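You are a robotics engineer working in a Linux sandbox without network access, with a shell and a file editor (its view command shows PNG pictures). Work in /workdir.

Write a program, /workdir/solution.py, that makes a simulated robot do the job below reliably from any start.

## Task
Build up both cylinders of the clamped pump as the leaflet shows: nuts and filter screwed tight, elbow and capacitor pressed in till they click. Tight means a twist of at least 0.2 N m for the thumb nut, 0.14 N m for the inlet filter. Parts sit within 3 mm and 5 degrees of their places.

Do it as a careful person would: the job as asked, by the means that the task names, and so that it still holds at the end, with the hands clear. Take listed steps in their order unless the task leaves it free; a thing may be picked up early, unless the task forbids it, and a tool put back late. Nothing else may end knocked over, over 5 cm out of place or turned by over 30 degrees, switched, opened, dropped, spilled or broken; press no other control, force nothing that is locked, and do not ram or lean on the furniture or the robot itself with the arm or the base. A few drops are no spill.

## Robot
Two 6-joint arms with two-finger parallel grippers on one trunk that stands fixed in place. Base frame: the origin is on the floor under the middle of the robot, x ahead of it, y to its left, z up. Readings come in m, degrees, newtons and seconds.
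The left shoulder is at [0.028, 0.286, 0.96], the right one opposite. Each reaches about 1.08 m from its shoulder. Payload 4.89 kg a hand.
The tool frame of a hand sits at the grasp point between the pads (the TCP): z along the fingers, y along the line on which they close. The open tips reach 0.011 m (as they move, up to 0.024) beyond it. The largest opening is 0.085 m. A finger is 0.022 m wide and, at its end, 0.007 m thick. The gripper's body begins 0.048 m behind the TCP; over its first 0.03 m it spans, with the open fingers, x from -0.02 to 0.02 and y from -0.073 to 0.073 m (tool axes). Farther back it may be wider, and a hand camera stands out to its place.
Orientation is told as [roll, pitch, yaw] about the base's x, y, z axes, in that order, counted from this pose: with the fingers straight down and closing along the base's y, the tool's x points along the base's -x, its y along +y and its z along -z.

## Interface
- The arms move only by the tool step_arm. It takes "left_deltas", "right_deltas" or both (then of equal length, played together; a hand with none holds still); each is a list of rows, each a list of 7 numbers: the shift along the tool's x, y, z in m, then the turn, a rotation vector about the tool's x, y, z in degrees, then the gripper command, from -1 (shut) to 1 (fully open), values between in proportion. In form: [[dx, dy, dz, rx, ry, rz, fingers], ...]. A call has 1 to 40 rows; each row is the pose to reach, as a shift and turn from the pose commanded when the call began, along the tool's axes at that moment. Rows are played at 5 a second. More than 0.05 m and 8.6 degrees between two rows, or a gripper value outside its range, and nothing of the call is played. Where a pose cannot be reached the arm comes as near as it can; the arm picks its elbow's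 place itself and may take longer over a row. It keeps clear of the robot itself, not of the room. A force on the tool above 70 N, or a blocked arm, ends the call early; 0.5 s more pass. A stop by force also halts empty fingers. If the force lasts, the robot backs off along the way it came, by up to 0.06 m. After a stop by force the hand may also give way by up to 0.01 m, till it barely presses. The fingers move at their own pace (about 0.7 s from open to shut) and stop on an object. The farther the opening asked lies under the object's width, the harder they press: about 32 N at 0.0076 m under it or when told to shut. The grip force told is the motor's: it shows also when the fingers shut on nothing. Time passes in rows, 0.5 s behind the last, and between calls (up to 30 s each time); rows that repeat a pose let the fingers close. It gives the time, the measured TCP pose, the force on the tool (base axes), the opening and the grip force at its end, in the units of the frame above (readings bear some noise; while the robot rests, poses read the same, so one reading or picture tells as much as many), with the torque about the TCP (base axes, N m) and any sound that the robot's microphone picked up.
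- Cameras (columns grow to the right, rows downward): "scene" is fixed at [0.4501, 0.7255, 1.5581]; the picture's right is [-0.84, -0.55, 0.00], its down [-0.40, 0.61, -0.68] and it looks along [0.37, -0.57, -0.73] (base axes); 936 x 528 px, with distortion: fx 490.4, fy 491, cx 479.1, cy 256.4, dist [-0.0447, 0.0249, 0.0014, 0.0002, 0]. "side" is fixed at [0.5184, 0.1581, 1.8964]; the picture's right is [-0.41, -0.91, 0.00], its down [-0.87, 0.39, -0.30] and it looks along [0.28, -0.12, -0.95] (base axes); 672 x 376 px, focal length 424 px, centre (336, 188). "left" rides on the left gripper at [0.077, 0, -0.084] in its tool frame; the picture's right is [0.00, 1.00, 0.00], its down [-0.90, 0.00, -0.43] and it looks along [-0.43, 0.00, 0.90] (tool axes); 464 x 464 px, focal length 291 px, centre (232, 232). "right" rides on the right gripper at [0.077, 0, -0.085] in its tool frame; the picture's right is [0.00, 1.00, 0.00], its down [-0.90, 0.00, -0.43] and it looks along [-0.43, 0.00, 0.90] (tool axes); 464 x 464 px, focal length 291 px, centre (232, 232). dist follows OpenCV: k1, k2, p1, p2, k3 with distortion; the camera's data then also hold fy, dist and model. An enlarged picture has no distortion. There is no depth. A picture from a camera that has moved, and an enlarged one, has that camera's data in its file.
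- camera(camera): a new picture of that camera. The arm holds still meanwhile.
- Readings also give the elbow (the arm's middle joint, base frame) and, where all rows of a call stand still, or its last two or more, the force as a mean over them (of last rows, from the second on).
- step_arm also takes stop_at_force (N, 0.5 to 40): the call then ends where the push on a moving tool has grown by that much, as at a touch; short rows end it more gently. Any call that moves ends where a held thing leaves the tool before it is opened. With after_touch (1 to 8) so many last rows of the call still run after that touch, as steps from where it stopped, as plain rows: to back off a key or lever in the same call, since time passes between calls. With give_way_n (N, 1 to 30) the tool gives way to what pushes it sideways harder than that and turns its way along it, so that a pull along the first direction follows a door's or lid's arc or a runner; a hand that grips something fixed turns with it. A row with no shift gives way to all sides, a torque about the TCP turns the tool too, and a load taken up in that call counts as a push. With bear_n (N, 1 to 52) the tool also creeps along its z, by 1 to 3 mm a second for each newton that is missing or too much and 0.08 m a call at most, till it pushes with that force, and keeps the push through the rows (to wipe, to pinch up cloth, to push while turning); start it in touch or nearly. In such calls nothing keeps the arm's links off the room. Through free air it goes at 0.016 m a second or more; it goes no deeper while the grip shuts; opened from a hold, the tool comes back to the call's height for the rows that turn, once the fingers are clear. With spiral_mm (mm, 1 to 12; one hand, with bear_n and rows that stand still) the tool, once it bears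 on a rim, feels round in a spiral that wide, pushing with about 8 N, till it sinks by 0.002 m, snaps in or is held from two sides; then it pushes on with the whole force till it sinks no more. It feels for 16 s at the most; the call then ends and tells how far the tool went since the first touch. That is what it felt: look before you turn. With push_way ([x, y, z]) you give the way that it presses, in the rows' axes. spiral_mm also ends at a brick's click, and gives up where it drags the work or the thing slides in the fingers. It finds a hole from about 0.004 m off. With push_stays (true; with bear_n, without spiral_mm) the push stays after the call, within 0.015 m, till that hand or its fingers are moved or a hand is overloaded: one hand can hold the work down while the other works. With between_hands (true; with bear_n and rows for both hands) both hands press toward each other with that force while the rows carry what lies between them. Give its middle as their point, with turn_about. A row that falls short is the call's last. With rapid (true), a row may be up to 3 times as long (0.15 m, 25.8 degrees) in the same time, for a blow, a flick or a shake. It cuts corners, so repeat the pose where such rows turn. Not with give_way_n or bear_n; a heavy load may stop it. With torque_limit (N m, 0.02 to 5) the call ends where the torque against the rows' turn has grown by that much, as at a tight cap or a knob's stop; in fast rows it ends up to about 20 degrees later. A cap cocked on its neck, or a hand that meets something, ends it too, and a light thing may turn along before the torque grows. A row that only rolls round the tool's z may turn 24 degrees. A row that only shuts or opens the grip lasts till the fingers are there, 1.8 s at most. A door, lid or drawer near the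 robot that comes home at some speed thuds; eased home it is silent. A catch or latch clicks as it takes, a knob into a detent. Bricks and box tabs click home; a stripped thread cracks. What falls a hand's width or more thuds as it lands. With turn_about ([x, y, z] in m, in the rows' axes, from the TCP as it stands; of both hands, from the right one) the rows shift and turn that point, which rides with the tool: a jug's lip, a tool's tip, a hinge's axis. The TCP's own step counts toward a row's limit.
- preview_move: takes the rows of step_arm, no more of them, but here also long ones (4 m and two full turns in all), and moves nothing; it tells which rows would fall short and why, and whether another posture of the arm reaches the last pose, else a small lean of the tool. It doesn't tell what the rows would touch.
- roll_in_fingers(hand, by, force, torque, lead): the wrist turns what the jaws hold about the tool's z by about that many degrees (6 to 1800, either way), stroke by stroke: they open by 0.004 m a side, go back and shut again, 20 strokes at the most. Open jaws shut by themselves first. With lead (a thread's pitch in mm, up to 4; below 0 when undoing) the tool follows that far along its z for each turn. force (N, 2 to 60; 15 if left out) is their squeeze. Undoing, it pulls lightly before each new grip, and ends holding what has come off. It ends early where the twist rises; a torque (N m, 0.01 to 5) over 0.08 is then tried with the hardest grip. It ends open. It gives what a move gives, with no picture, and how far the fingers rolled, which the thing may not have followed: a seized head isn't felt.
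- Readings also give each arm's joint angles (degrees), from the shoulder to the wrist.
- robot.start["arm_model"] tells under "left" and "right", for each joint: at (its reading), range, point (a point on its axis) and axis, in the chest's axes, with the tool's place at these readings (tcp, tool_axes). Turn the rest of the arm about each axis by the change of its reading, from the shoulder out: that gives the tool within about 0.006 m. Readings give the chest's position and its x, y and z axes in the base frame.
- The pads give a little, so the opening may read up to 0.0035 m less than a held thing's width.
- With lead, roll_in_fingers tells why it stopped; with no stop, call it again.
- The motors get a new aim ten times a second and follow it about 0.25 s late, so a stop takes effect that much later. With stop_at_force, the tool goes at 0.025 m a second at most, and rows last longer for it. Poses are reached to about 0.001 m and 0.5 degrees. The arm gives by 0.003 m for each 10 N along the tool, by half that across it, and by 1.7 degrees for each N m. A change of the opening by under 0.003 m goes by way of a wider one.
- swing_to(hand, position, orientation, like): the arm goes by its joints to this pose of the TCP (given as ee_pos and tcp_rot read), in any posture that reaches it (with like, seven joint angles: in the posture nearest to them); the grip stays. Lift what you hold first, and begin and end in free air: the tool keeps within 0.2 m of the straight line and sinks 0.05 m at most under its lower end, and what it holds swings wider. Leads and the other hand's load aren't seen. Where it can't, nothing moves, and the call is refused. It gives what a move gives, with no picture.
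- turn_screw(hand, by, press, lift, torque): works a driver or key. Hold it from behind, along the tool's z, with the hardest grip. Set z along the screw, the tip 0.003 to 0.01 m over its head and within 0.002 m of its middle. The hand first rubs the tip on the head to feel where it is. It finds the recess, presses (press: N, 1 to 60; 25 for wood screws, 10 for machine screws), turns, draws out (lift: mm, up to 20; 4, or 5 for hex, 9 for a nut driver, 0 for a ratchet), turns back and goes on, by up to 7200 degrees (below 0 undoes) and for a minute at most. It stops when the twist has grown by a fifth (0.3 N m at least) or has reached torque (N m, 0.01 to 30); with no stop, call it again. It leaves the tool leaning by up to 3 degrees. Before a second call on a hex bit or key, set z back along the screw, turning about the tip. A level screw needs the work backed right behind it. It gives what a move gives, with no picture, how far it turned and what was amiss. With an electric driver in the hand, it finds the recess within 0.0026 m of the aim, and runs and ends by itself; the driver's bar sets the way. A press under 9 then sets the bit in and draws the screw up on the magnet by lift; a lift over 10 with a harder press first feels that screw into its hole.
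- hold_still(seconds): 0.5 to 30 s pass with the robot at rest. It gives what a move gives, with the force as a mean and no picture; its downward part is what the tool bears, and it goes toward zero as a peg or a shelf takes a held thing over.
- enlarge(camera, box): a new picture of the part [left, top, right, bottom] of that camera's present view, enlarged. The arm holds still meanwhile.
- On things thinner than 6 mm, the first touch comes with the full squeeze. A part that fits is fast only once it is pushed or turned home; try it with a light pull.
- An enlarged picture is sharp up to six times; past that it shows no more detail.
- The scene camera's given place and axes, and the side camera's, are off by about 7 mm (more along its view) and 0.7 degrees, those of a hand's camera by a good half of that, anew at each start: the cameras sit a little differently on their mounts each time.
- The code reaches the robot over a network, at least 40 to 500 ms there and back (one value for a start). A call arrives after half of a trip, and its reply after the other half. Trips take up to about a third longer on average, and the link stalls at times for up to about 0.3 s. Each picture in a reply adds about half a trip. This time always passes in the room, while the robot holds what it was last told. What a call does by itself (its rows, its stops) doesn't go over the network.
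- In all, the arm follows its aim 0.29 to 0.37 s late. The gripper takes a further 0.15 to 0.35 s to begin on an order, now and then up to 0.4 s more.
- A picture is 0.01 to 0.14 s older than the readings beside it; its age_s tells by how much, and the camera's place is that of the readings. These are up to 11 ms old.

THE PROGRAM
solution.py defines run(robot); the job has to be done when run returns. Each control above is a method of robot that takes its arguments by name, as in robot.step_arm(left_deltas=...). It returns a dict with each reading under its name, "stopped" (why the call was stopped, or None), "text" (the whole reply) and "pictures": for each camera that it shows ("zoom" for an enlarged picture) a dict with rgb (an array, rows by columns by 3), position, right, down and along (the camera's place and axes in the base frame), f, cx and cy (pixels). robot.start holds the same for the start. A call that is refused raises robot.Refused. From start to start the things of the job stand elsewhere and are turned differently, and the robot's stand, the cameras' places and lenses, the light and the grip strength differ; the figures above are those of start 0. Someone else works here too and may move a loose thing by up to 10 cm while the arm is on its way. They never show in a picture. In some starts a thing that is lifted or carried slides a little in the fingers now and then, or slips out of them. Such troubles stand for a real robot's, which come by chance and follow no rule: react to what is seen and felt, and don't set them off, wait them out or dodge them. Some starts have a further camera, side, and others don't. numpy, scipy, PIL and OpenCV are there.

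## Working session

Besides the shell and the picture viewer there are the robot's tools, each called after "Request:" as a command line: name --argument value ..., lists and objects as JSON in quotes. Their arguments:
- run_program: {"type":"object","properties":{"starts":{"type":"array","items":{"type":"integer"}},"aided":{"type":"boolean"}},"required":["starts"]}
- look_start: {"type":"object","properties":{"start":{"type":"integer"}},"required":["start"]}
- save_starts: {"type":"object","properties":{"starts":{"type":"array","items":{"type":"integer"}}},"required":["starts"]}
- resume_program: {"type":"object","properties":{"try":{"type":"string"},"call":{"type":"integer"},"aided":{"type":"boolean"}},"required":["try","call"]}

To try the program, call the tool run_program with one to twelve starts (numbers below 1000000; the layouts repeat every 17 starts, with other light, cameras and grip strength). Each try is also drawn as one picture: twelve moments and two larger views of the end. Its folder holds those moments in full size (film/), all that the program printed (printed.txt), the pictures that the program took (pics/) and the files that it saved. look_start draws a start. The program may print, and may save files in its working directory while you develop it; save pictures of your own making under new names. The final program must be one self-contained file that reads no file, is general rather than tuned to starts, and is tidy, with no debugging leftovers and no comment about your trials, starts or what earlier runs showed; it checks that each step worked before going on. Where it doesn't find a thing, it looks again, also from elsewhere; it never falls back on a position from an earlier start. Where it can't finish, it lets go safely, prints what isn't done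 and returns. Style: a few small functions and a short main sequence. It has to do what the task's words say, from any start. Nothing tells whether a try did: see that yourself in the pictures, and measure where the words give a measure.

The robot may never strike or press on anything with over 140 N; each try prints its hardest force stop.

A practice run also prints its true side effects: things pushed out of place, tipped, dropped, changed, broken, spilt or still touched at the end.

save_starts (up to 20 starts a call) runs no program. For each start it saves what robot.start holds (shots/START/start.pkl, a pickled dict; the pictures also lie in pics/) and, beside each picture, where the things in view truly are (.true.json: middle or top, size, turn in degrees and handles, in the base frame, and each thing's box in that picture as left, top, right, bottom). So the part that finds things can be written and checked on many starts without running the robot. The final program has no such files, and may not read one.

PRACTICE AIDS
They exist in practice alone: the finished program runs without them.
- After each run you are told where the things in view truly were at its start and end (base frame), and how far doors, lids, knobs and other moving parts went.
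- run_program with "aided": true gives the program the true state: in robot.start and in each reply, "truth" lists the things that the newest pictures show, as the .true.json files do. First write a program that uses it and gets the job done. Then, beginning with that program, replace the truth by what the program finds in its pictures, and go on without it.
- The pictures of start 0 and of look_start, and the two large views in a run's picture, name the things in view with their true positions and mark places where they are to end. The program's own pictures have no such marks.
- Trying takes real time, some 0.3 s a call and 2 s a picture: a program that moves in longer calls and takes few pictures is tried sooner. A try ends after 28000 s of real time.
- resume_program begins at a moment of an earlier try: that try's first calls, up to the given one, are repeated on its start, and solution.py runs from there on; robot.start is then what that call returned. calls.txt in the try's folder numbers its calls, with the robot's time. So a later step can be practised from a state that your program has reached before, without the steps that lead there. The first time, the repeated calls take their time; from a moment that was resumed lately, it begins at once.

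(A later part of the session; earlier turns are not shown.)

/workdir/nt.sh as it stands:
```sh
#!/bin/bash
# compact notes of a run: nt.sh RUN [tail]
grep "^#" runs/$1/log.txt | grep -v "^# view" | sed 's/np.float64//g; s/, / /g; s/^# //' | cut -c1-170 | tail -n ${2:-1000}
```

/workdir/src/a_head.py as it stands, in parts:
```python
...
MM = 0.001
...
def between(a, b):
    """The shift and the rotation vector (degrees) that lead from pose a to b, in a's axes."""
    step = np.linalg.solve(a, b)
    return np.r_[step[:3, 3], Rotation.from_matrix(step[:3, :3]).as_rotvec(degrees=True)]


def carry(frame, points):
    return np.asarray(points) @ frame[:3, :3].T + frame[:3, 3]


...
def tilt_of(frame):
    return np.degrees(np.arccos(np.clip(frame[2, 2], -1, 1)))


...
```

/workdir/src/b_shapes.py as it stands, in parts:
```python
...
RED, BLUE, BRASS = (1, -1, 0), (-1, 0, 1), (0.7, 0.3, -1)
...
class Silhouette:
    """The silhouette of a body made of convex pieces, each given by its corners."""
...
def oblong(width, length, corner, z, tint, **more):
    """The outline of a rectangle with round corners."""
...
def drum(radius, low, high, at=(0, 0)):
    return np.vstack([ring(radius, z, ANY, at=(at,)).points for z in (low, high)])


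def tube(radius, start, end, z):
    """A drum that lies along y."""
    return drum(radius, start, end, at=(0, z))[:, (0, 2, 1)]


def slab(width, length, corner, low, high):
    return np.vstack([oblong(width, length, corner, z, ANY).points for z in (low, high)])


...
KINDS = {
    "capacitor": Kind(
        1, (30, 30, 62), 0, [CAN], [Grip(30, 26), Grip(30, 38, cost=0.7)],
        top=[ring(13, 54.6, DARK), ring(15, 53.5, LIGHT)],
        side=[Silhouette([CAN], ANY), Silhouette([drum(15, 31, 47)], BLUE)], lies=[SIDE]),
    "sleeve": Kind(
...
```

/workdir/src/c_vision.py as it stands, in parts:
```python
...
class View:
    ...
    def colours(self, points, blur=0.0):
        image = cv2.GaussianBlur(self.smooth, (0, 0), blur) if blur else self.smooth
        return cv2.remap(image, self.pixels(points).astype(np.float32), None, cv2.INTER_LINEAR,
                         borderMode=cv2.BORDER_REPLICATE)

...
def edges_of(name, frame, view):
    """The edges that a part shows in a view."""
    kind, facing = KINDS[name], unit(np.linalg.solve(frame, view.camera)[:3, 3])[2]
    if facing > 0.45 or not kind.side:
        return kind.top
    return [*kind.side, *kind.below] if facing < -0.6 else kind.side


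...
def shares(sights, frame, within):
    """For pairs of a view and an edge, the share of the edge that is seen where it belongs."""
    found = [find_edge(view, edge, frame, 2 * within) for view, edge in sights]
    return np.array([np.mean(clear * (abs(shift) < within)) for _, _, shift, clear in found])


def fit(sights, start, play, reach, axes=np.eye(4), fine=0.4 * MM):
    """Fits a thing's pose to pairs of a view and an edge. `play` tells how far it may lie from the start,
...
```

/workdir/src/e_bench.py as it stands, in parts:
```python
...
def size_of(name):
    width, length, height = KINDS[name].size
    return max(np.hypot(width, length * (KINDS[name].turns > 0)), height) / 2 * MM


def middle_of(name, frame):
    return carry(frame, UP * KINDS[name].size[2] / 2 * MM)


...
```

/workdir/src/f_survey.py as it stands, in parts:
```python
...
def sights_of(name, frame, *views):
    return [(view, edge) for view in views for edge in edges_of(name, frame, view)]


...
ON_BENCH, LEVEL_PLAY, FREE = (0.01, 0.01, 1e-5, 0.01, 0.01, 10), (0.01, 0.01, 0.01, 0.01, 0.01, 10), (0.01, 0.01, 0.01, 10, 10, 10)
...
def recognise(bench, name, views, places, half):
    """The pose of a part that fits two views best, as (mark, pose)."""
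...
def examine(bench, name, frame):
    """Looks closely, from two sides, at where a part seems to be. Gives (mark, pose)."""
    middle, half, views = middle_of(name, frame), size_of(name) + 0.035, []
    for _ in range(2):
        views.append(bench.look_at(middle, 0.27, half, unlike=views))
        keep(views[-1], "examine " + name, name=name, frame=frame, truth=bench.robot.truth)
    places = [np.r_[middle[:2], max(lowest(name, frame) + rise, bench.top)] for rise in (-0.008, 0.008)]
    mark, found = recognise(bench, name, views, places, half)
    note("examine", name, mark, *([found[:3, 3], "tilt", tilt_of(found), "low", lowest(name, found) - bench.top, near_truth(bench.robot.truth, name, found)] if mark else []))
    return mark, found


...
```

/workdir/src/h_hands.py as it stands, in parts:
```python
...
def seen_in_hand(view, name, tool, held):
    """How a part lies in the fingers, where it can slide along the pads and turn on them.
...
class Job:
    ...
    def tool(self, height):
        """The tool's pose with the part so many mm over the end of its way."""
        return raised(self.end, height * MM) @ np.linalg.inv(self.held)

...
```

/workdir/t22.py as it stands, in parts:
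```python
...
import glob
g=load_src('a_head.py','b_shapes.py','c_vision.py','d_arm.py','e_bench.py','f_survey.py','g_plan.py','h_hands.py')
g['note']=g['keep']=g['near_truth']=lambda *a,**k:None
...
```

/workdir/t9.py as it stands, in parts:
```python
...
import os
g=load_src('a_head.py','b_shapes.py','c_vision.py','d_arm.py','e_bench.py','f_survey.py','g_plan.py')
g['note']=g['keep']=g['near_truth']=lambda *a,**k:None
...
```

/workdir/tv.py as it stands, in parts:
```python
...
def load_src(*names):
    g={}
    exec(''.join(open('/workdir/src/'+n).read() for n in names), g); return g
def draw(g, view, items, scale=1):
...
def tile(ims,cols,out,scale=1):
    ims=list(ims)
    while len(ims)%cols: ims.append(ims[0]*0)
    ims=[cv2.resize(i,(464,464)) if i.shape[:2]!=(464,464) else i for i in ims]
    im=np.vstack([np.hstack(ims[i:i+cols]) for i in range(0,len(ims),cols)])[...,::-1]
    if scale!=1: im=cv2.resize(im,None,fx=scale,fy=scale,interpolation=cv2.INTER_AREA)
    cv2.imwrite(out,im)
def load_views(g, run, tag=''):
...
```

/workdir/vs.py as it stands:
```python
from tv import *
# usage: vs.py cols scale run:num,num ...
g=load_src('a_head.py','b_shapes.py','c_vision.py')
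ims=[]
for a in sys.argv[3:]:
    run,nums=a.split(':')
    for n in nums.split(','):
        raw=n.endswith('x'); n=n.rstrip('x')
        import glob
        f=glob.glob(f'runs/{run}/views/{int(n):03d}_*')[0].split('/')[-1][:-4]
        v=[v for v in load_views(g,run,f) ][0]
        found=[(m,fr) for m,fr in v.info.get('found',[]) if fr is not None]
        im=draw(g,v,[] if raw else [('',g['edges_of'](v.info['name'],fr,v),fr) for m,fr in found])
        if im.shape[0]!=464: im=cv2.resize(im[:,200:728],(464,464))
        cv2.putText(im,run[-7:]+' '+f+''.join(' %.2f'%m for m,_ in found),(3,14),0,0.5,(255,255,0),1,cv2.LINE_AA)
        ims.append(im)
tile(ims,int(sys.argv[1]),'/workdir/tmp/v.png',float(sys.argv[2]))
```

```bash
cd /workdir && cat tv.py; export OMP_NUM_THREADS=1; time python t22.py $(ls runs | grep -E "^(017|018|021)_")
```

```text
import numpy as np, cv2, pickle, sys, time, importlib.util
def load_src(*names):
    g={}
    exec(''.join(open('/workdir/src/'+n).read() for n in names), g); return g
def draw(g, view, items, scale=1):
    im=cv2.resize(view.rgb,None,fx=scale,fy=scale,interpolation=cv2.INTER_CUBIC)
    for label,edges,frame in items:
        for e in edges:
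            pts,_=g['outline'](view,e,frame)
            for u in (view.pixels(pts)+0.5)*scale-0.5: cv2.circle(im,(int(u[0]*16),int(u[1]*16)),14,(255,0,255),-1,cv2.LINE_AA,4)
        u=view.pixels(frame[:3,3])*scale
        if label: cv2.putText(im,label,(int(np.clip(u[0]-60,0,im.shape[1]-200)),int(np.clip(u[1]-20,12,im.shape[0]-5))),0,0.45,(255,255,0),1,cv2.LINE_AA)
    return im
def tile(ims,cols,out,scale=1):
    ims=list(ims)
    while len(ims)%cols: ims.append(ims[0]*0)
    ims=[cv2.resize(i,(464,464)) if i.shape[:2]!=(464,464) else i for i in ims]
    im=np.vstack([np.hstack(ims[i:i+cols]) for i in range(0,len(ims),cols)])[...,::-1]
    if scale!=1: im=cv2.resize(im,None,fx=scale,fy=scale,interpolation=cv2.INTER_AREA)
    cv2.imwrite(out,im)
def load_views(g, run, tag=''):
    import glob
    out=[]
    for f in sorted(glob.glob(f'/workdir/runs/{run}/views/*{tag}*.pkl')):
        d=pickle.load(open(f,'rb'))
        rgb=cv2.imdecode(d['png'],1)
        v=g['View'](dict(rgb=rgb,f=d['f'],cx=d['middle'][0]+0.5,cy=d['middle'][1]+0.5),d['camera'])
        v.info=d; v.file=f
        out.append(v)
    return out
RUNS={0:'008_start0',1:'008_start1',2:'008_start2',3:'008_start3',5:'008_start5',4:'009_start4',**{k:f'009_start{k}' for k in (6,7,8,9,10)},**{k:f'010_start{k}' for k in range(11,17)}}
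capacitor   n26 share 0.75 min 0.59 move [-0.3  0.1 -0. ] [0.3 0.2 0. ] err
       021_start12 053 0.62 [-1.3  0.1 -0.1] [ 0.  -0.5 -0. ] err None 2.0s
sleeve      n53 share 0.80 min 0.63 move [0.2 0.1 0.1] [0.3 0.2 0. ] err [0.1 0.3 0.1] [0.5 0.5 0.7]
       017_start1015 049 0.97 [19.   0.1 -9.7] [-0.  57.9  0. ] err [0.5 0.1 0.4] 2.2s
       017_start1015 052 0.38 [ 12.9  -0.  -15.3] [-0.  49.1  0. ] err [0.3 0.7 4.8] 2.4s
       017_start9 035 0.98 [0.8 0.2 1. ] [ 0.1 -0.2 -0. ] err [1.2 0.1 2.2] 2.2s
       021_start1015 070 0.73 [-0.1  0.   5.5] [ 0.  -0.2  0. ] err [-0.2  0.8  0.2] 2.2s
plate       n48 share 0.91 min 0.85 move [0.1 0.1 0. ] [0.3 0.2 0.1] err [0.3 0.2 0.3] [0.5 0.5 0.7]
       017_start1001 064 0.91 [-0.3  0.   2.8] [-0.  0.  0.] err [-0.1 -0.3  0.6] 2.1s
       021_start1015 086 0.97 [-0.1  0.   3. ] [ 0.  -0.4  0. ] err [ 0.1 -0.1  0.2] 2.5s
reed        n39 share 0.62 min 0.51 move [0.1 0.1 0. ] [0.3 0.2 0. ] err [0.3 0.1 0.2] [0.6 0.4 0.6]
       021_start1001 059 0.41 [7.9 0.1 2.8] [ 0.  32.5  0. ] err [ 7.1 -0.4  3.3] 2.3s
       021_start8 053 0.59 [-1.7  0.2  1.7] [-0.  -4.5  0. ] err [-1.9 -0.   2.5] 1.5s
keeper      n39 share 0.82 min 0.58 move [0.  0.1 0. ] [0.3 0.2 0. ] err [-0.3  0.2  0.2] [0.5 0.4 0.6]
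gasket      n35 share 0.79 min 0.58 move [-0.   0.1 -0. ] [0.3 0.2 0. ] err [-0.2  0.2  0.6] [0.6 0.4 0.5]
inlet head  n18 share 0.85 min 0.78 move [0.2 0.  0.1] [0.4 0.2 0.1] err [-0.2 -0.   0.6] [0.8 0.4 0.5]
outlet head n19 share 0.70 min 0.61 move [0.1 0.1 0.1] [0.4 0.2 0. ] err [-0.   0.4  0.4] [0.6 0.4 0.5]
       017_start0 070 0.32 [ 4.7  0.1 -6. ] [-0.  62.2  0. ] err [ -7.  -14.3 -20.7] 2.5s
nut         n50 share 0.82 min 0.58 move [0.2 0.  0. ] [0.3 0.1 0. ] err [0.4 0.  0.1] [0.6 0.4 0.7]
elbow       n6 share 0.67 min 0.55 move [-0.1  0.   0. ] [0.2 0.1 0. ] err
       017_start5 102 0.75 [-3.1 -0.3  4.4] [-0.1 -0.5  0. ] err None 2.7s
       021_start1015 040 0.69 [-12.4  -0.2   1.8] [ -0.1 -22.4  -0. ] err None 3.0s
       021_start12 034 0.67 [-13.4   0.1   2. ] [  0.  -22.7  -0. ] err None 2.3s
filter      n11 share 0.77 min 0.60 move [ 0.1 -0.   0. ] [0.2 0.1 0. ] err
pipe        n7 share 0.58 min 0.54 move [-0.4  0.1 -0. ] [0.4 0.2 0. ] err [ 2.1 -0.1  0.2] [1.5 0.5 1.1]
real	0m27.660s
user	0m41.140s
sys	0m0.884s
```

```bash
cd /workdir && cat > t30.py <<'E'
from tv import *
import glob
g=load_src('a_head.py','b_shapes.py','c_vision.py','d_arm.py','e_bench.py','f_survey.py','g_plan.py','h_hands.py')
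g['note']=g['keep']=g['near_truth']=lambda *a,**k:None
globals().update({k:v for k,v in g.items() if not k.startswith('__')})
np.set_printoptions(suppress=True,linewidth=200,precision=2)
ims=[]
for a in sys.argv[1:]:
    run,n=a.split(':')
    v=load_views(g,run,'%03d_hand'%int(n))[0]
    i=v.info; nm=i['name']; tool=i['tool']; held=np.linalg.solve(tool,i['frame'])
    fr,seen=fit(sights_of(nm,tool@held,v),tool@held,(MM,0.4*MM,0.2*MM,0.3,1,0.3),3*MM,axes=tool)
    sh,f=seen_in_hand(v,nm,tool,held)
    print(a,nm,seen,between(tool@held,fr)*[1e3,1e3,1e3,1,1,1],'result',round(sh,2),between(held,f)*[1e3,1e3,1e3,1,1,1],shares(sights_of(nm,tool@f,v),tool@f,0.4*MM))
    ims.append(draw(g,v,[('',edges_of(nm,fr,v),fr)])); ims.append(draw(g,v,[('',edges_of(nm,tool@f,v),tool@f)]))
tile(ims,4,'tmp/v.png',0.9)
E
OMP_NUM_THREADS=1 python t30.py 021_start12:34 021_start1015:40 021_start1001:59 021_start8:53 017_start5:102 021_start12:53
```

```text
021_start12:34 elbow [0.09 0.6 ] [ 0.08  0.21 -0.05 -0.24 -0.01 -0.08] result 0.67 [-0.15 12.42 -5.45 22.71 -0.04  0.01] [0.77 0.57]
021_start1015:40 elbow [0.11 0.6 ] [-0.1  -0.19  0.04 -0.15 -0.    0.06] result 0.69 [ 0.21 11.52 -4.93 22.42  0.06  0.01] [0.83 0.55]
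021_start1001:59 reed [0.48 0.11] [-0.16  0.42  0.24 -0.37 -0.01 -0.03] result 0.41 [ -0.09  -5.46  -6.34 -32.5   -0.01  -0.02] [0.72 0.11]
021_start8:53 reed [0.31 0.65] [-0.43  0.01 -0.    0.   -0.   -0.01] result 0.59 [-0.23  1.87 -1.51  4.52  0.01 -0.03] [0.43 0.76]
017_start5:102 elbow [0.3  0.55] [-0.12  0.2  -0.04  0.49 -0.    0.06] result 0.75 [-0.33 -3.12 -4.43 -0.46 -0.12 -0.04] [0.5 1. ]
021_start12:53 capacitor [0.96 0.29] [-0.08  1.23  0.41  0.48 -0.03  0.  ] result 0.62 [-0.08  1.23  0.41  0.48 -0.03  0.  ] [0.96 0.29]
```

View /workdir/tmp/v.png

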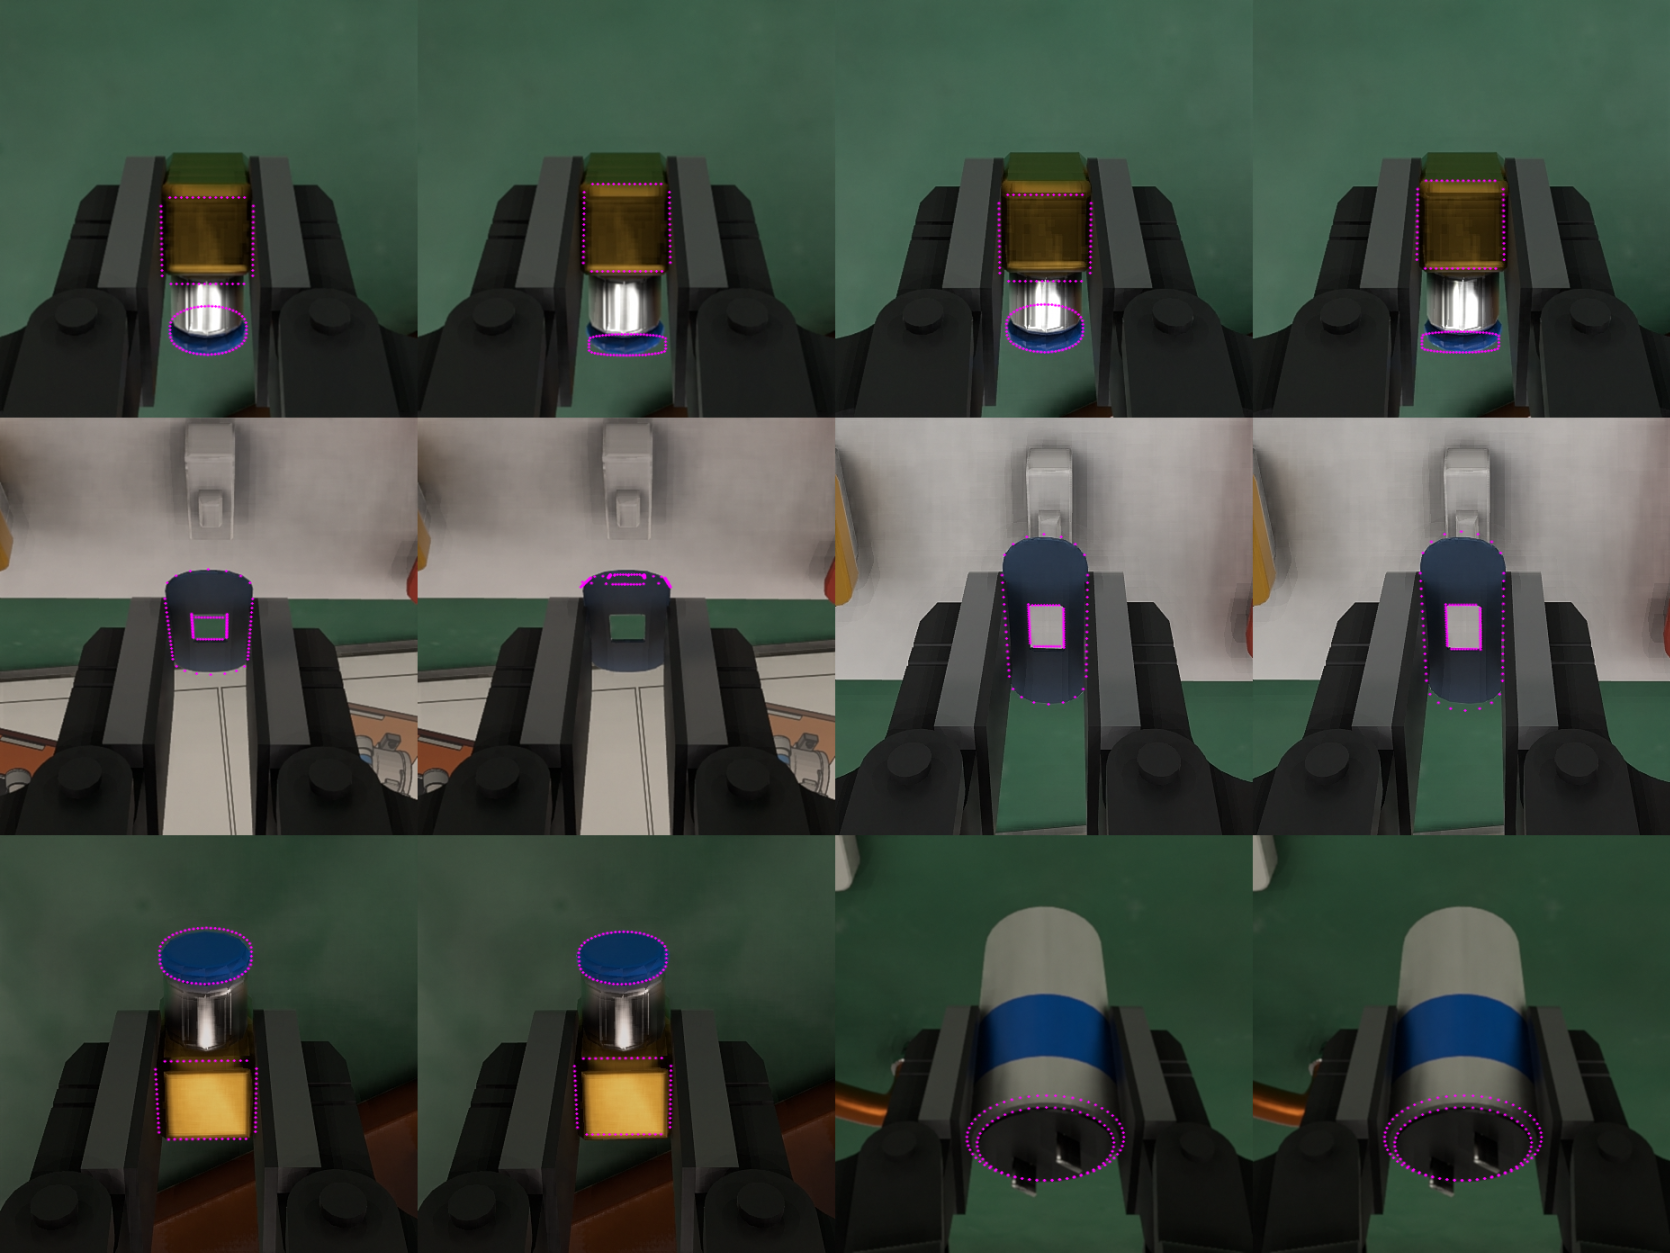

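```bash
cd /workdir && ls runs/01[3-9]*/views/*elbow* runs/02*/views/*elbow* | sed 's/runs.//; s/views.//; s/.pkl//' | awk -F/ '{a[$1]=a[$1]" "$2} END{for(k in a)print k,a[k]}' | sort
```

```text
013_start8  090_spot_elbow 092_spot_elbow 094_spot_elbow
017_start1001  021_doubt_elbow
017_start5  101_spot_elbow 102_hand_elbow 103_hand_elbow 104_done_elbow
017_start9  094_spot_elbow 095_hand_elbow 096_hand_elbow 097_done_elbow
018_start3  021_doubt_elbow 050_spot_elbow 051_hand_elbow 052_held_elbow 053_drop0_elbow 054_drop1_elbow
018_start4  050_spot_elbow 051_hand_elbow 052_held_elbow 053_drop0_elbow 054_drop1_elbow
018_start7  051_spot_elbow 052_drop0_elbow 053_drop1_elbow
021_start1001  021_doubt_elbow
021_start1015  038_spot_elbow 039_near_elbow 040_hand_elbow 041_hand_elbow 042_done_elbow 043_examine_elbow 044_examine_elbow 045_track_elbow 046_examine_elbow 047_examine_elbow 048_examine_elbow 049_examine_elbow 050_track_elbow 051_track_elbow 052_track_elbow 053_track_elbow 054_track_elbow 055_track_elbow 056_examine_elbow 057_examine_elbow 058_track_elbow 059_track_elbow 060_examine_elbow 061_examine_elbow
021_start12  021_doubt_elbow 032_spot_elbow 033_near_elbow 034_hand_elbow 036_done_elbow 037_examine_elbow 038_examine_elbow 039_track_elbow 040_examine_elbow 041_examine_elbow 042_examine_elbow 043_examine_elbow 044_track_elbow 045_track_elbow 046_track_elbow 047_track_elbow 048_track_elbow 049_track_elbow 050_track_elbow
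```

```bash
cd /workdir && cat > t31.py <<'E'
from tv import *
import glob
g=load_src('a_head.py','b_shapes.py','c_vision.py','d_arm.py','e_bench.py','f_survey.py','g_plan.py','h_hands.py')
g['note']=g['keep']=g['near_truth']=lambda *a,**k:None
globals().update({k:v for k,v in g.items() if not k.startswith('__')})
ims=[]
for a in sys.argv[3:]:
  run,ns=a.split(':')
  for n in ns.split(','):
    v=load_views(g,run,'%03d_'%int(n))[0]
    i=v.info; nm=i['name']; fr=i['frame']
    if 'hand' not in i['tag'] and i.get('found'): fr=i['found'][0][1]
    im=draw(g,v,[('',edges_of(nm,fr,v),fr)]); cv2.putText(im,run[-7:]+' '+n+' '+i['tag'],(3,14),0,0.5,(255,255,0),1,cv2.LINE_AA); ims.append(im)
tile(ims,int(sys.argv[1]),'tmp/v.png',float(sys.argv[2]))
E
OMP_NUM_THREADS=1 python t31.py 4 0.9 021_start12:32,33,34 017_start9:94,95 017_start5:101,103 018_start3:50,51 018_start4:50,51 021_start1015:39
```

```text
(no output)
```

View /workdir/tmp/v.png

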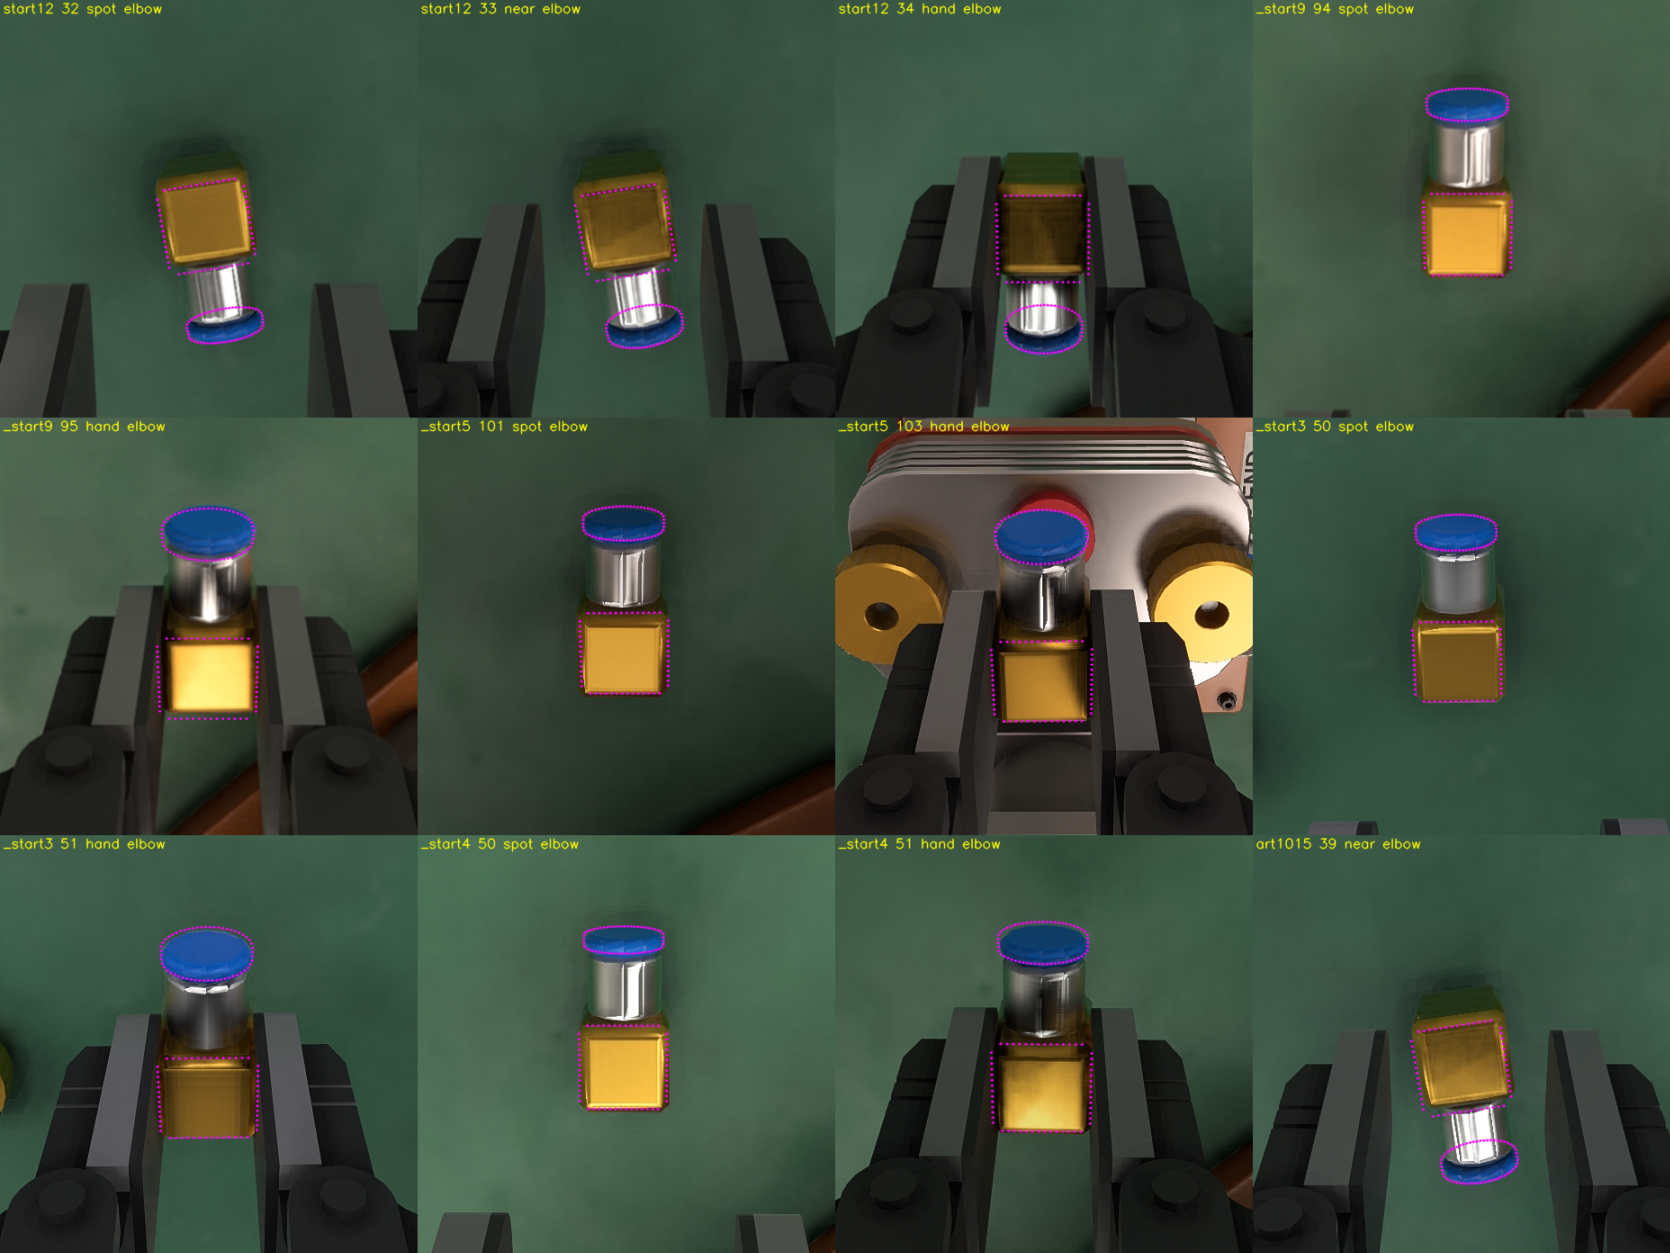

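```bash
cd /workdir && OMP_NUM_THREADS=1 python vs.py 4 0.9 021_start1015:43x,44x,60x,61x 021_start12:37x,38x 018_start3:53x,54x 018_start4:53x,54x 018_start7:52x,53x; ./nt.sh 021_start1015 | grep -n "examine elbow"; ./nt.sh 021_start12 | grep -n "examine elbow"
```

```text
28:examine elbow 0.4412 [0.6257 0.0435 0.7281] tilt 90.0 low -0.0 
30:examine elbow 0.4783 [0.6257 0.0411 0.7281] tilt 90.0 low 0.0 
32:examine elbow 0.4509 [0.6262 0.0415 0.7269] tilt 87.7634 low -0.0019 
50:examine elbow 0.5096 [0.6255 0.0435 0.7279] tilt 89.5093 low -0.0006 
57:examine elbow 0.3503 [0.773 -0.1671 0.7319] tilt 0.0 low 0.0119 
25:examine elbow 0.5302 [0.6443 0.1365 0.7282] tilt 90.0 low 0.0 
27:examine elbow 0.5146 [0.6442 0.1366 0.7282] tilt 90.0 low 0.0 
30:examine elbow 0.5251 [0.6443 0.1363 0.7293] tilt 90.0 low 0.0012 
```

View /workdir/tmp/v.png

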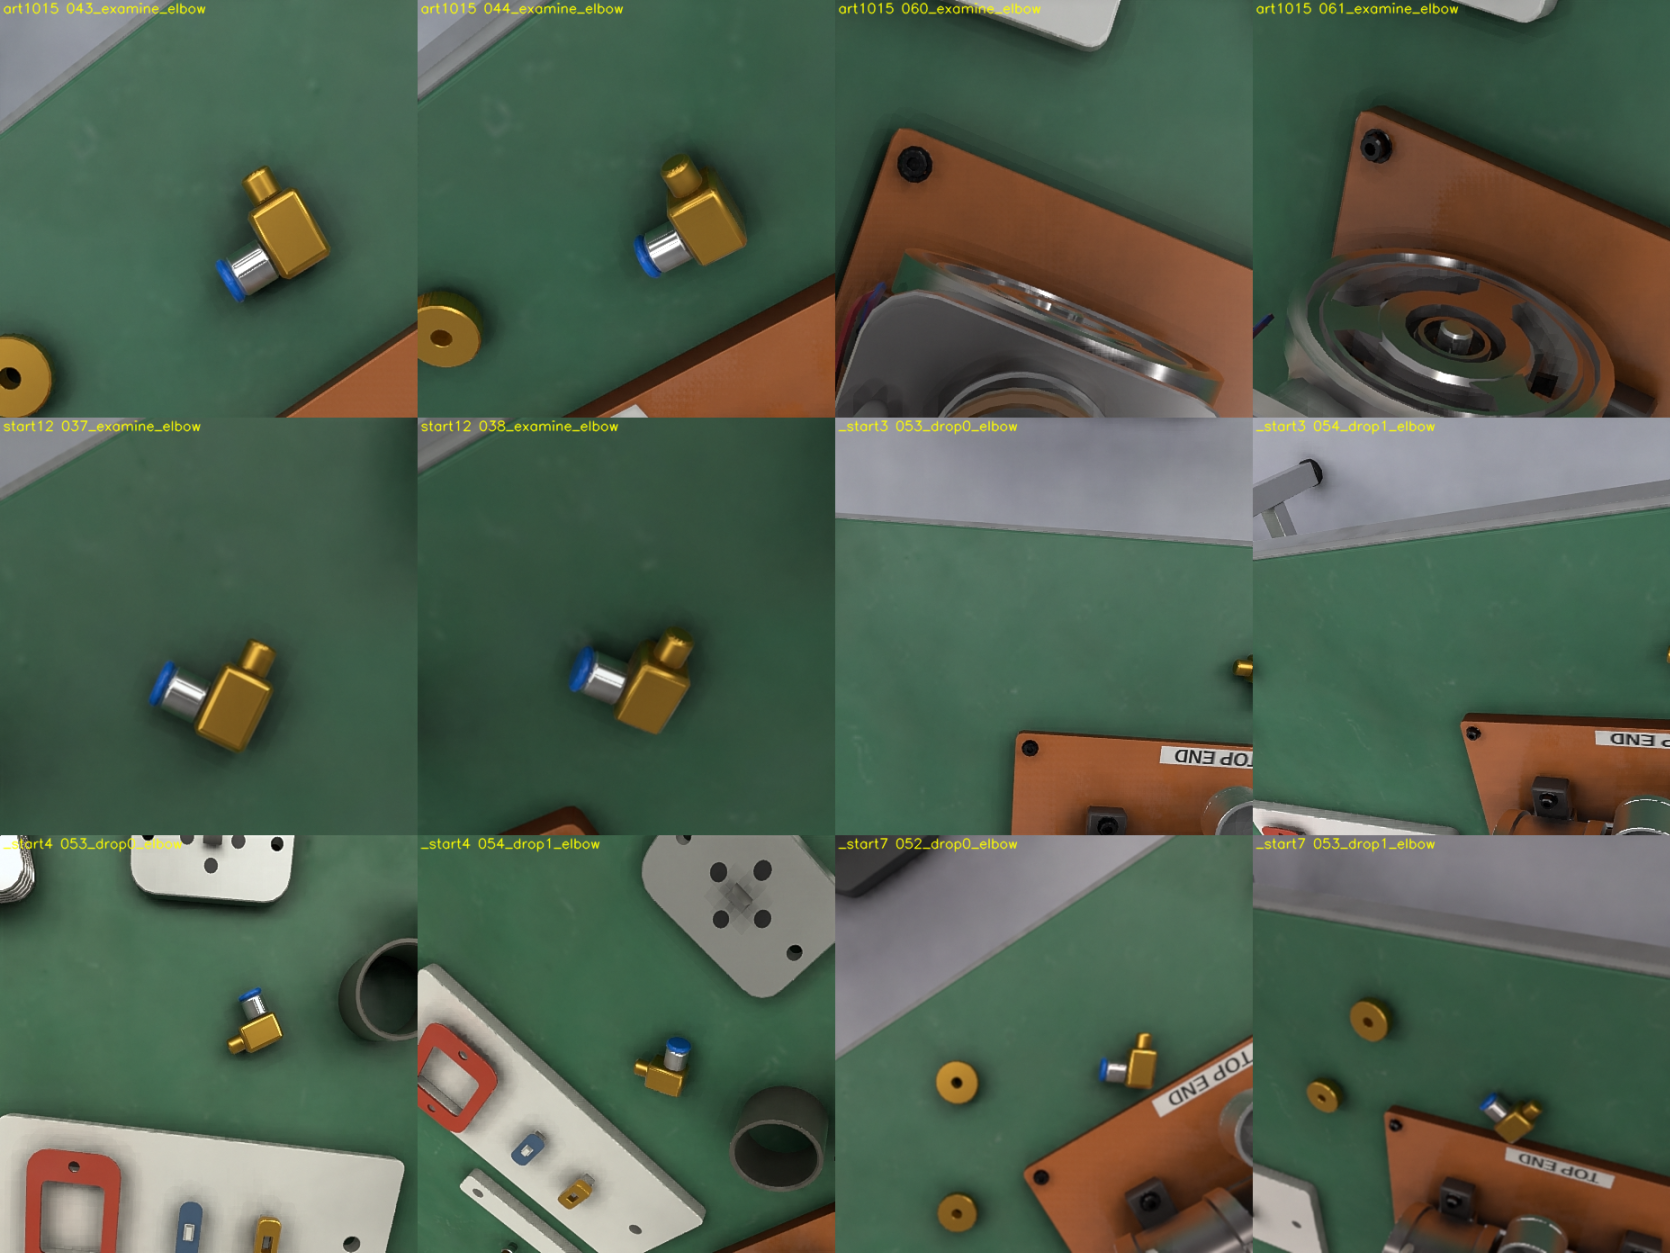

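```bash
cd /workdir && cat > t32.py <<'E'
from tv import *
g=load_src('a_head.py','b_shapes.py','c_vision.py','d_arm.py','e_bench.py','f_survey.py','g_plan.py','h_hands.py')
g['note']=g['keep']=g['near_truth']=lambda *a,**k:None
globals().update({k:v for k,v in g.items() if not k.startswith('__')})
class B:
    top=0.72
    def known(s): return []
ims=[]
for run,a,b in (('021_start1015',43,44),('021_start12',37,38)):
    vs=[load_views(g,run,'%03d_'%n)[0] for n in (a,b)]
    fr=vs[0].info['frame']; mid=middle_of('elbow',fr)
    m,f=recognise(B(),'elbow',vs,[np.r_[mid[:2],0.72]],size_of('elbow')+0.035)
    print(m,f[:3,3],np.linalg.solve(f,vs[0].camera)[:3,3], shares(sights_of('elbow',f,*vs),f,0.5*MM))
    S=16
    for x in (0,8):
        sg=np.sign(f[2,0])
        y,z=np.meshgrid(np.arange(-12,28,1/S),np.arange(35,-5,-1/S))
        im=vs[0].colours(carry(f,np.stack([y*0+x*sg,y,z],-1)*MM)).clip(0,255).astype(np.uint8).copy()
        for k in range(-10,28,2): cv2.line(im,((k+12)*S,0),((k+12)*S,12 if k%10 else 640),(255,255,255),1)
        for k in range(-4,35,2): cv2.line(im,(0,(35-k)*S),(12 if k%10 else 640,(35-k)*S),(255,255,255),1)
        ims.append(im)
cv2.imwrite('tmp/v.png',np.vstack([np.hstack(ims[:2]),np.hstack(ims[2:])])[...,::-1])
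E
OMP_NUM_THREADS=1 python t32.py
```

```text
0.46820213043973563 [0.62569571 0.04211541 0.72799993] [0.27755653 0.01358605 0.00361014] [0.62083703 0.625      0.30728266 0.46428571]
0.5038076699324071 [0.64430928 0.13646022 0.72800014] [0.27456804 0.01597629 0.00197145] [0.48007542 0.72390262 0.48468311 0.53571429]
```

View /workdir/tmp/v.png

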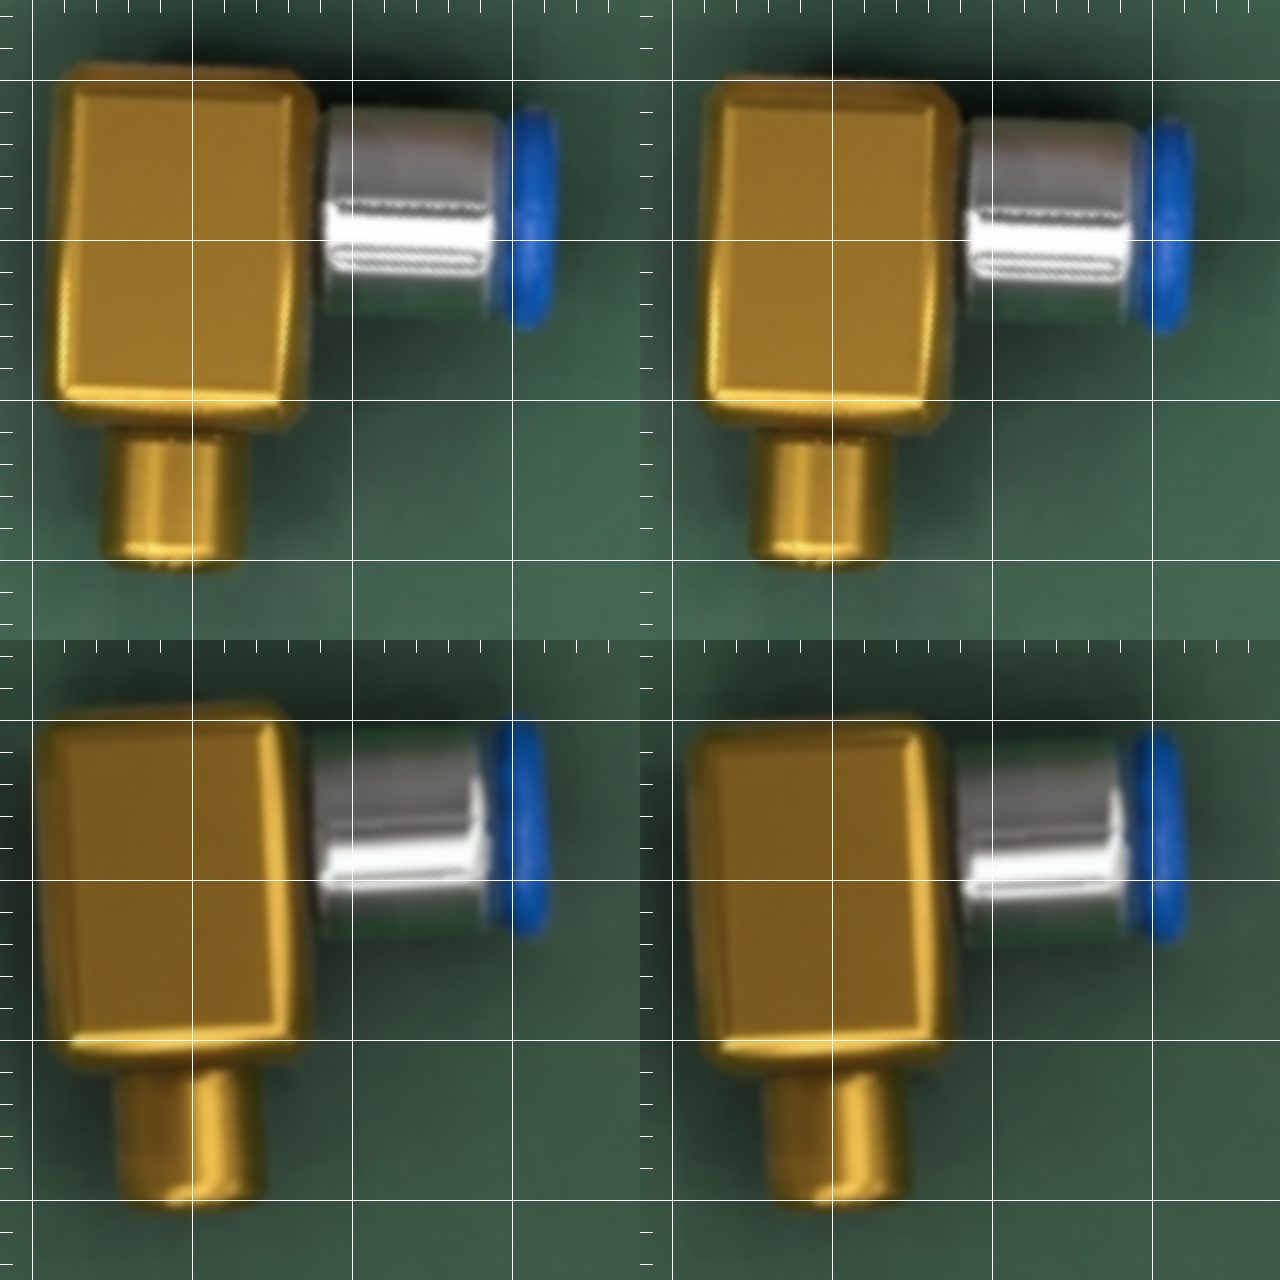

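```bash
cd /workdir && cat > t33.py <<'E'
from tv import *
import glob
g=load_src('a_head.py','b_shapes.py','c_vision.py','d_arm.py','e_bench.py','f_survey.py','g_plan.py','h_hands.py')
g['note']=g['keep']=g['near_truth']=lambda *a,**k:None
globals().update({k:v for k,v in g.items() if not k.startswith('__')})
np.set_printoptions(suppress=True,linewidth=200,precision=2)
class B:
    top=0.72
    def known(s): return []
K=KINDS['elbow']
def model(w=15.2,z=30.5,c0=20.4,c1=22.6,cz=23,cr=7,sw=15.2,sr=3.8,lo=9.4,hi=30.6,foot=0.3):
    col=Silhouette([tube(cr,c0,c1,cz)],BLUE)
    K.top=[oblong(w,w,1,z,BRASS),col]; K.side=[Silhouette([slab(sw,sw,2.1,lo,hi),drum(sr,foot,lo)],BRASS),col]
model()
tops=[];hands=[];lies=[]
for r in sorted(glob.glob('runs/01[378]_*')+glob.glob('runs/021_*')):
    r=r.split('/')[-1]
    for v in load_views(g,r,'elbow'):
        t=v.info['tag'].split()[0]
        if t in('spot','near') and v.info.get('found'): tops.append((v,v.info['found'][0][1]))
        if t=='hand' and not(r=='021_start1015' and '041' in v.file): hands.append((v,v.info['frame'],v.info['tool']))
for run,a,b in (('021_start1015',43,44),('021_start1015',46,47),('021_start1015',48,49),('021_start12',37,38),('021_start12',40,41),('018_start4',53,54),('018_start7',52,53)):
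    vs=[load_views(g,run,'%03d_'%n)[0] for n in (a,b)]
    eye=vs[0].camera; mid=middle_of('elbow',vs[0].info['frame']) if 'frame' in vs[0].info else None
    m,f=recognise(B(),'elbow',vs,[np.r_[mid[:2],0.72]],size_of('elbow')+(0.035 if '021' in run else 0.1))
    print(run,a,m,f[:3,3],tilt_of(f)); lies.append((vs,f))
def st():
    a=np.array([fit(sights_of('elbow',f,v),f,(0.01,0.01,0.3*MM,.01,.01,10),2*MM)[1] for v,f in tops])
    b=np.array([fit(sights_of('elbow',f,v),f,(2*MM,0.4*MM,0.8*MM,.3,1,.3),3*MM,axes=t)[1] for v,f,t in hands])
    return a,b
def sl(): return np.array([fit(sights_of('elbow',f,*vs),f,ON_BENCH,2*MM)[1] for vs,f in lies])
a,b=st(); print(a.T,b.T,sl().T,sep='\n')
P=dict(w=15.2,z=30.5,c0=20.4,c1=22.6,cz=23,cr=7,sw=15.2,sr=3.8,lo=9.4,hi=30.6,foot=0.3)
def score(P):
    model(**P); a,b=st(); return a.mean()+b.mean()+sl().mean()
best=score(P)
for step in (0.5,0.25):
  for k in P:
    if k=='cz': continue
    for d in (step,-step):
        while True:
            Q={**P,k:P[k]+d}; s=score(Q)
            if s>best+0.004: best,P=s,Q
            else: break
  print(best,P)
model(**P); a,b=st(); print(a.T,b.T,sl().T,sep='\n')
E
time OMP_NUM_THREADS=1 python t33.py
```

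```text
021_start1015 43 0.6016775707393369 [0.63 0.04 0.73] 90.0000412850815
021_start1015 46 0.6179921401819772 [0.63 0.04 0.73] 90.00000028215243
021_start1015 48 0.649463207869267 [0.63 0.04 0.73] 90.00010833352992
021_start12 37 0.6205310318807773 [0.64 0.14 0.73] 90.0000135035228
021_start12 40 0.5979342376835881 [0.64 0.14 0.73] 89.99994538566291Traceback (most recent call last):
  File "/workdir/t33.py", line 25, in <module>
    m,f=recognise(B(),'elbow',vs,[np.r_[mid[:2],0.72]],size_of('elbow')+(0.035 if '021' in run else 0.1))
                                        ~~~^^^^
TypeError: 'NoneType' object is not subscriptable

real	0m49.381s
user	0m48.564s
sys	0m0.354s
```

```bash
cd /workdir && sed -i "s/mid=middle_of('elbow',vs\[0\].info\['frame'\]) if 'frame' in vs\[0\].info else None/mid=middle_of('elbow',vs[0].info['frame']) if 'frame' in vs[0].info else vs[0].cast(carry(eye,np.r_[((231.5-vs[0].middle)\/vs[0].focal),1.0]),0.72)/" t33.py && time OMP_NUM_THREADS=1 python t33.py
```

```text
021_start1015 43 0.6016775707393369 [0.63 0.04 0.73] 90.0000412850815
021_start1015 46 0.6179921401819772 [0.63 0.04 0.73] 90.00000028215243
021_start1015 48 0.649463207869267 [0.63 0.04 0.73] 90.00010833352992
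021_start12 37 0.6205310318807773 [0.64 0.14 0.73] 90.0000135035228
021_start12 40 0.5979342376835881 [0.64 0.14 0.73] 89.99994538566291
018_start4 53 0.70824700071488 [ 0.76 -0.33  0.73] 89.99992435027657
018_start7 52 0.7165945494319161 [0.66 0.13 0.73] 90.00001583165546
[[0.69 0.04 0.04 0.46 0.45 0.59 0.5  0.59 0.54 0.8  0.55 0.84]
 [0.88 0.45 0.45 0.89 0.88 0.82 0.91 0.8  0.21 0.55 0.16 0.42]]
[[0.3  0.44 0.58 0.39 0.88 0.3  0.66 0.68]
 [0.52 0.96 0.54 0.89 0.54 0.88 0.55 0.52]]
[[0.78 0.72 0.77 0.4  0.61 0.73 0.61]
 [0.46 0.79 0.73 0.93 0.66 0.88 0.89]
 [0.53 0.6  0.59 0.39 0.39 0.57 0.51]
 [0.5  0.5  0.48 0.82 0.79 0.54 0.77]]
2.1670746948370057 {'w': 15.7, 'z': 29.0, 'c0': 20.9, 'c1': 22.6, 'cz': 23, 'cr': 7, 'sw': 15.7, 'sr': 4.3, 'lo': 9.9, 'hi': 30.1, 'foot': 0.3}
2.2257102914055324 {'w': 15.7, 'z': 28.75, 'c0': 20.9, 'c1': 22.6, 'cz': 23, 'cr': 6.75, 'sw': 15.7, 'sr': 4.55, 'lo': 9.9, 'hi': 29.85, 'foot': 0.55}
[[0.93 0.07 0.07 0.88 1.   0.98 0.95 0.93 0.86 0.96 0.89 1.  ]
 [0.96 0.51 0.53 0.71 0.71 1.   0.64 1.   0.68 0.62 0.64 0.62]]
[[0.52 0.32 0.76 0.46 0.59 0.64 0.68 0.68]
 [1.   1.   0.95 1.   1.   1.   0.6  0.58]]
[[0.61 0.64 0.59 0.6  0.65 0.86 0.54]
 [0.57 0.8  0.8  0.57 0.95 0.61 0.75]
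 [0.89 0.99 0.96 0.72 0.71 0.71 0.54]
 [0.7  0.59 0.62 0.93 0.64 1.   0.95]]
real	2m21.935s
user	2m16.861s
sys	0m0.953s
```

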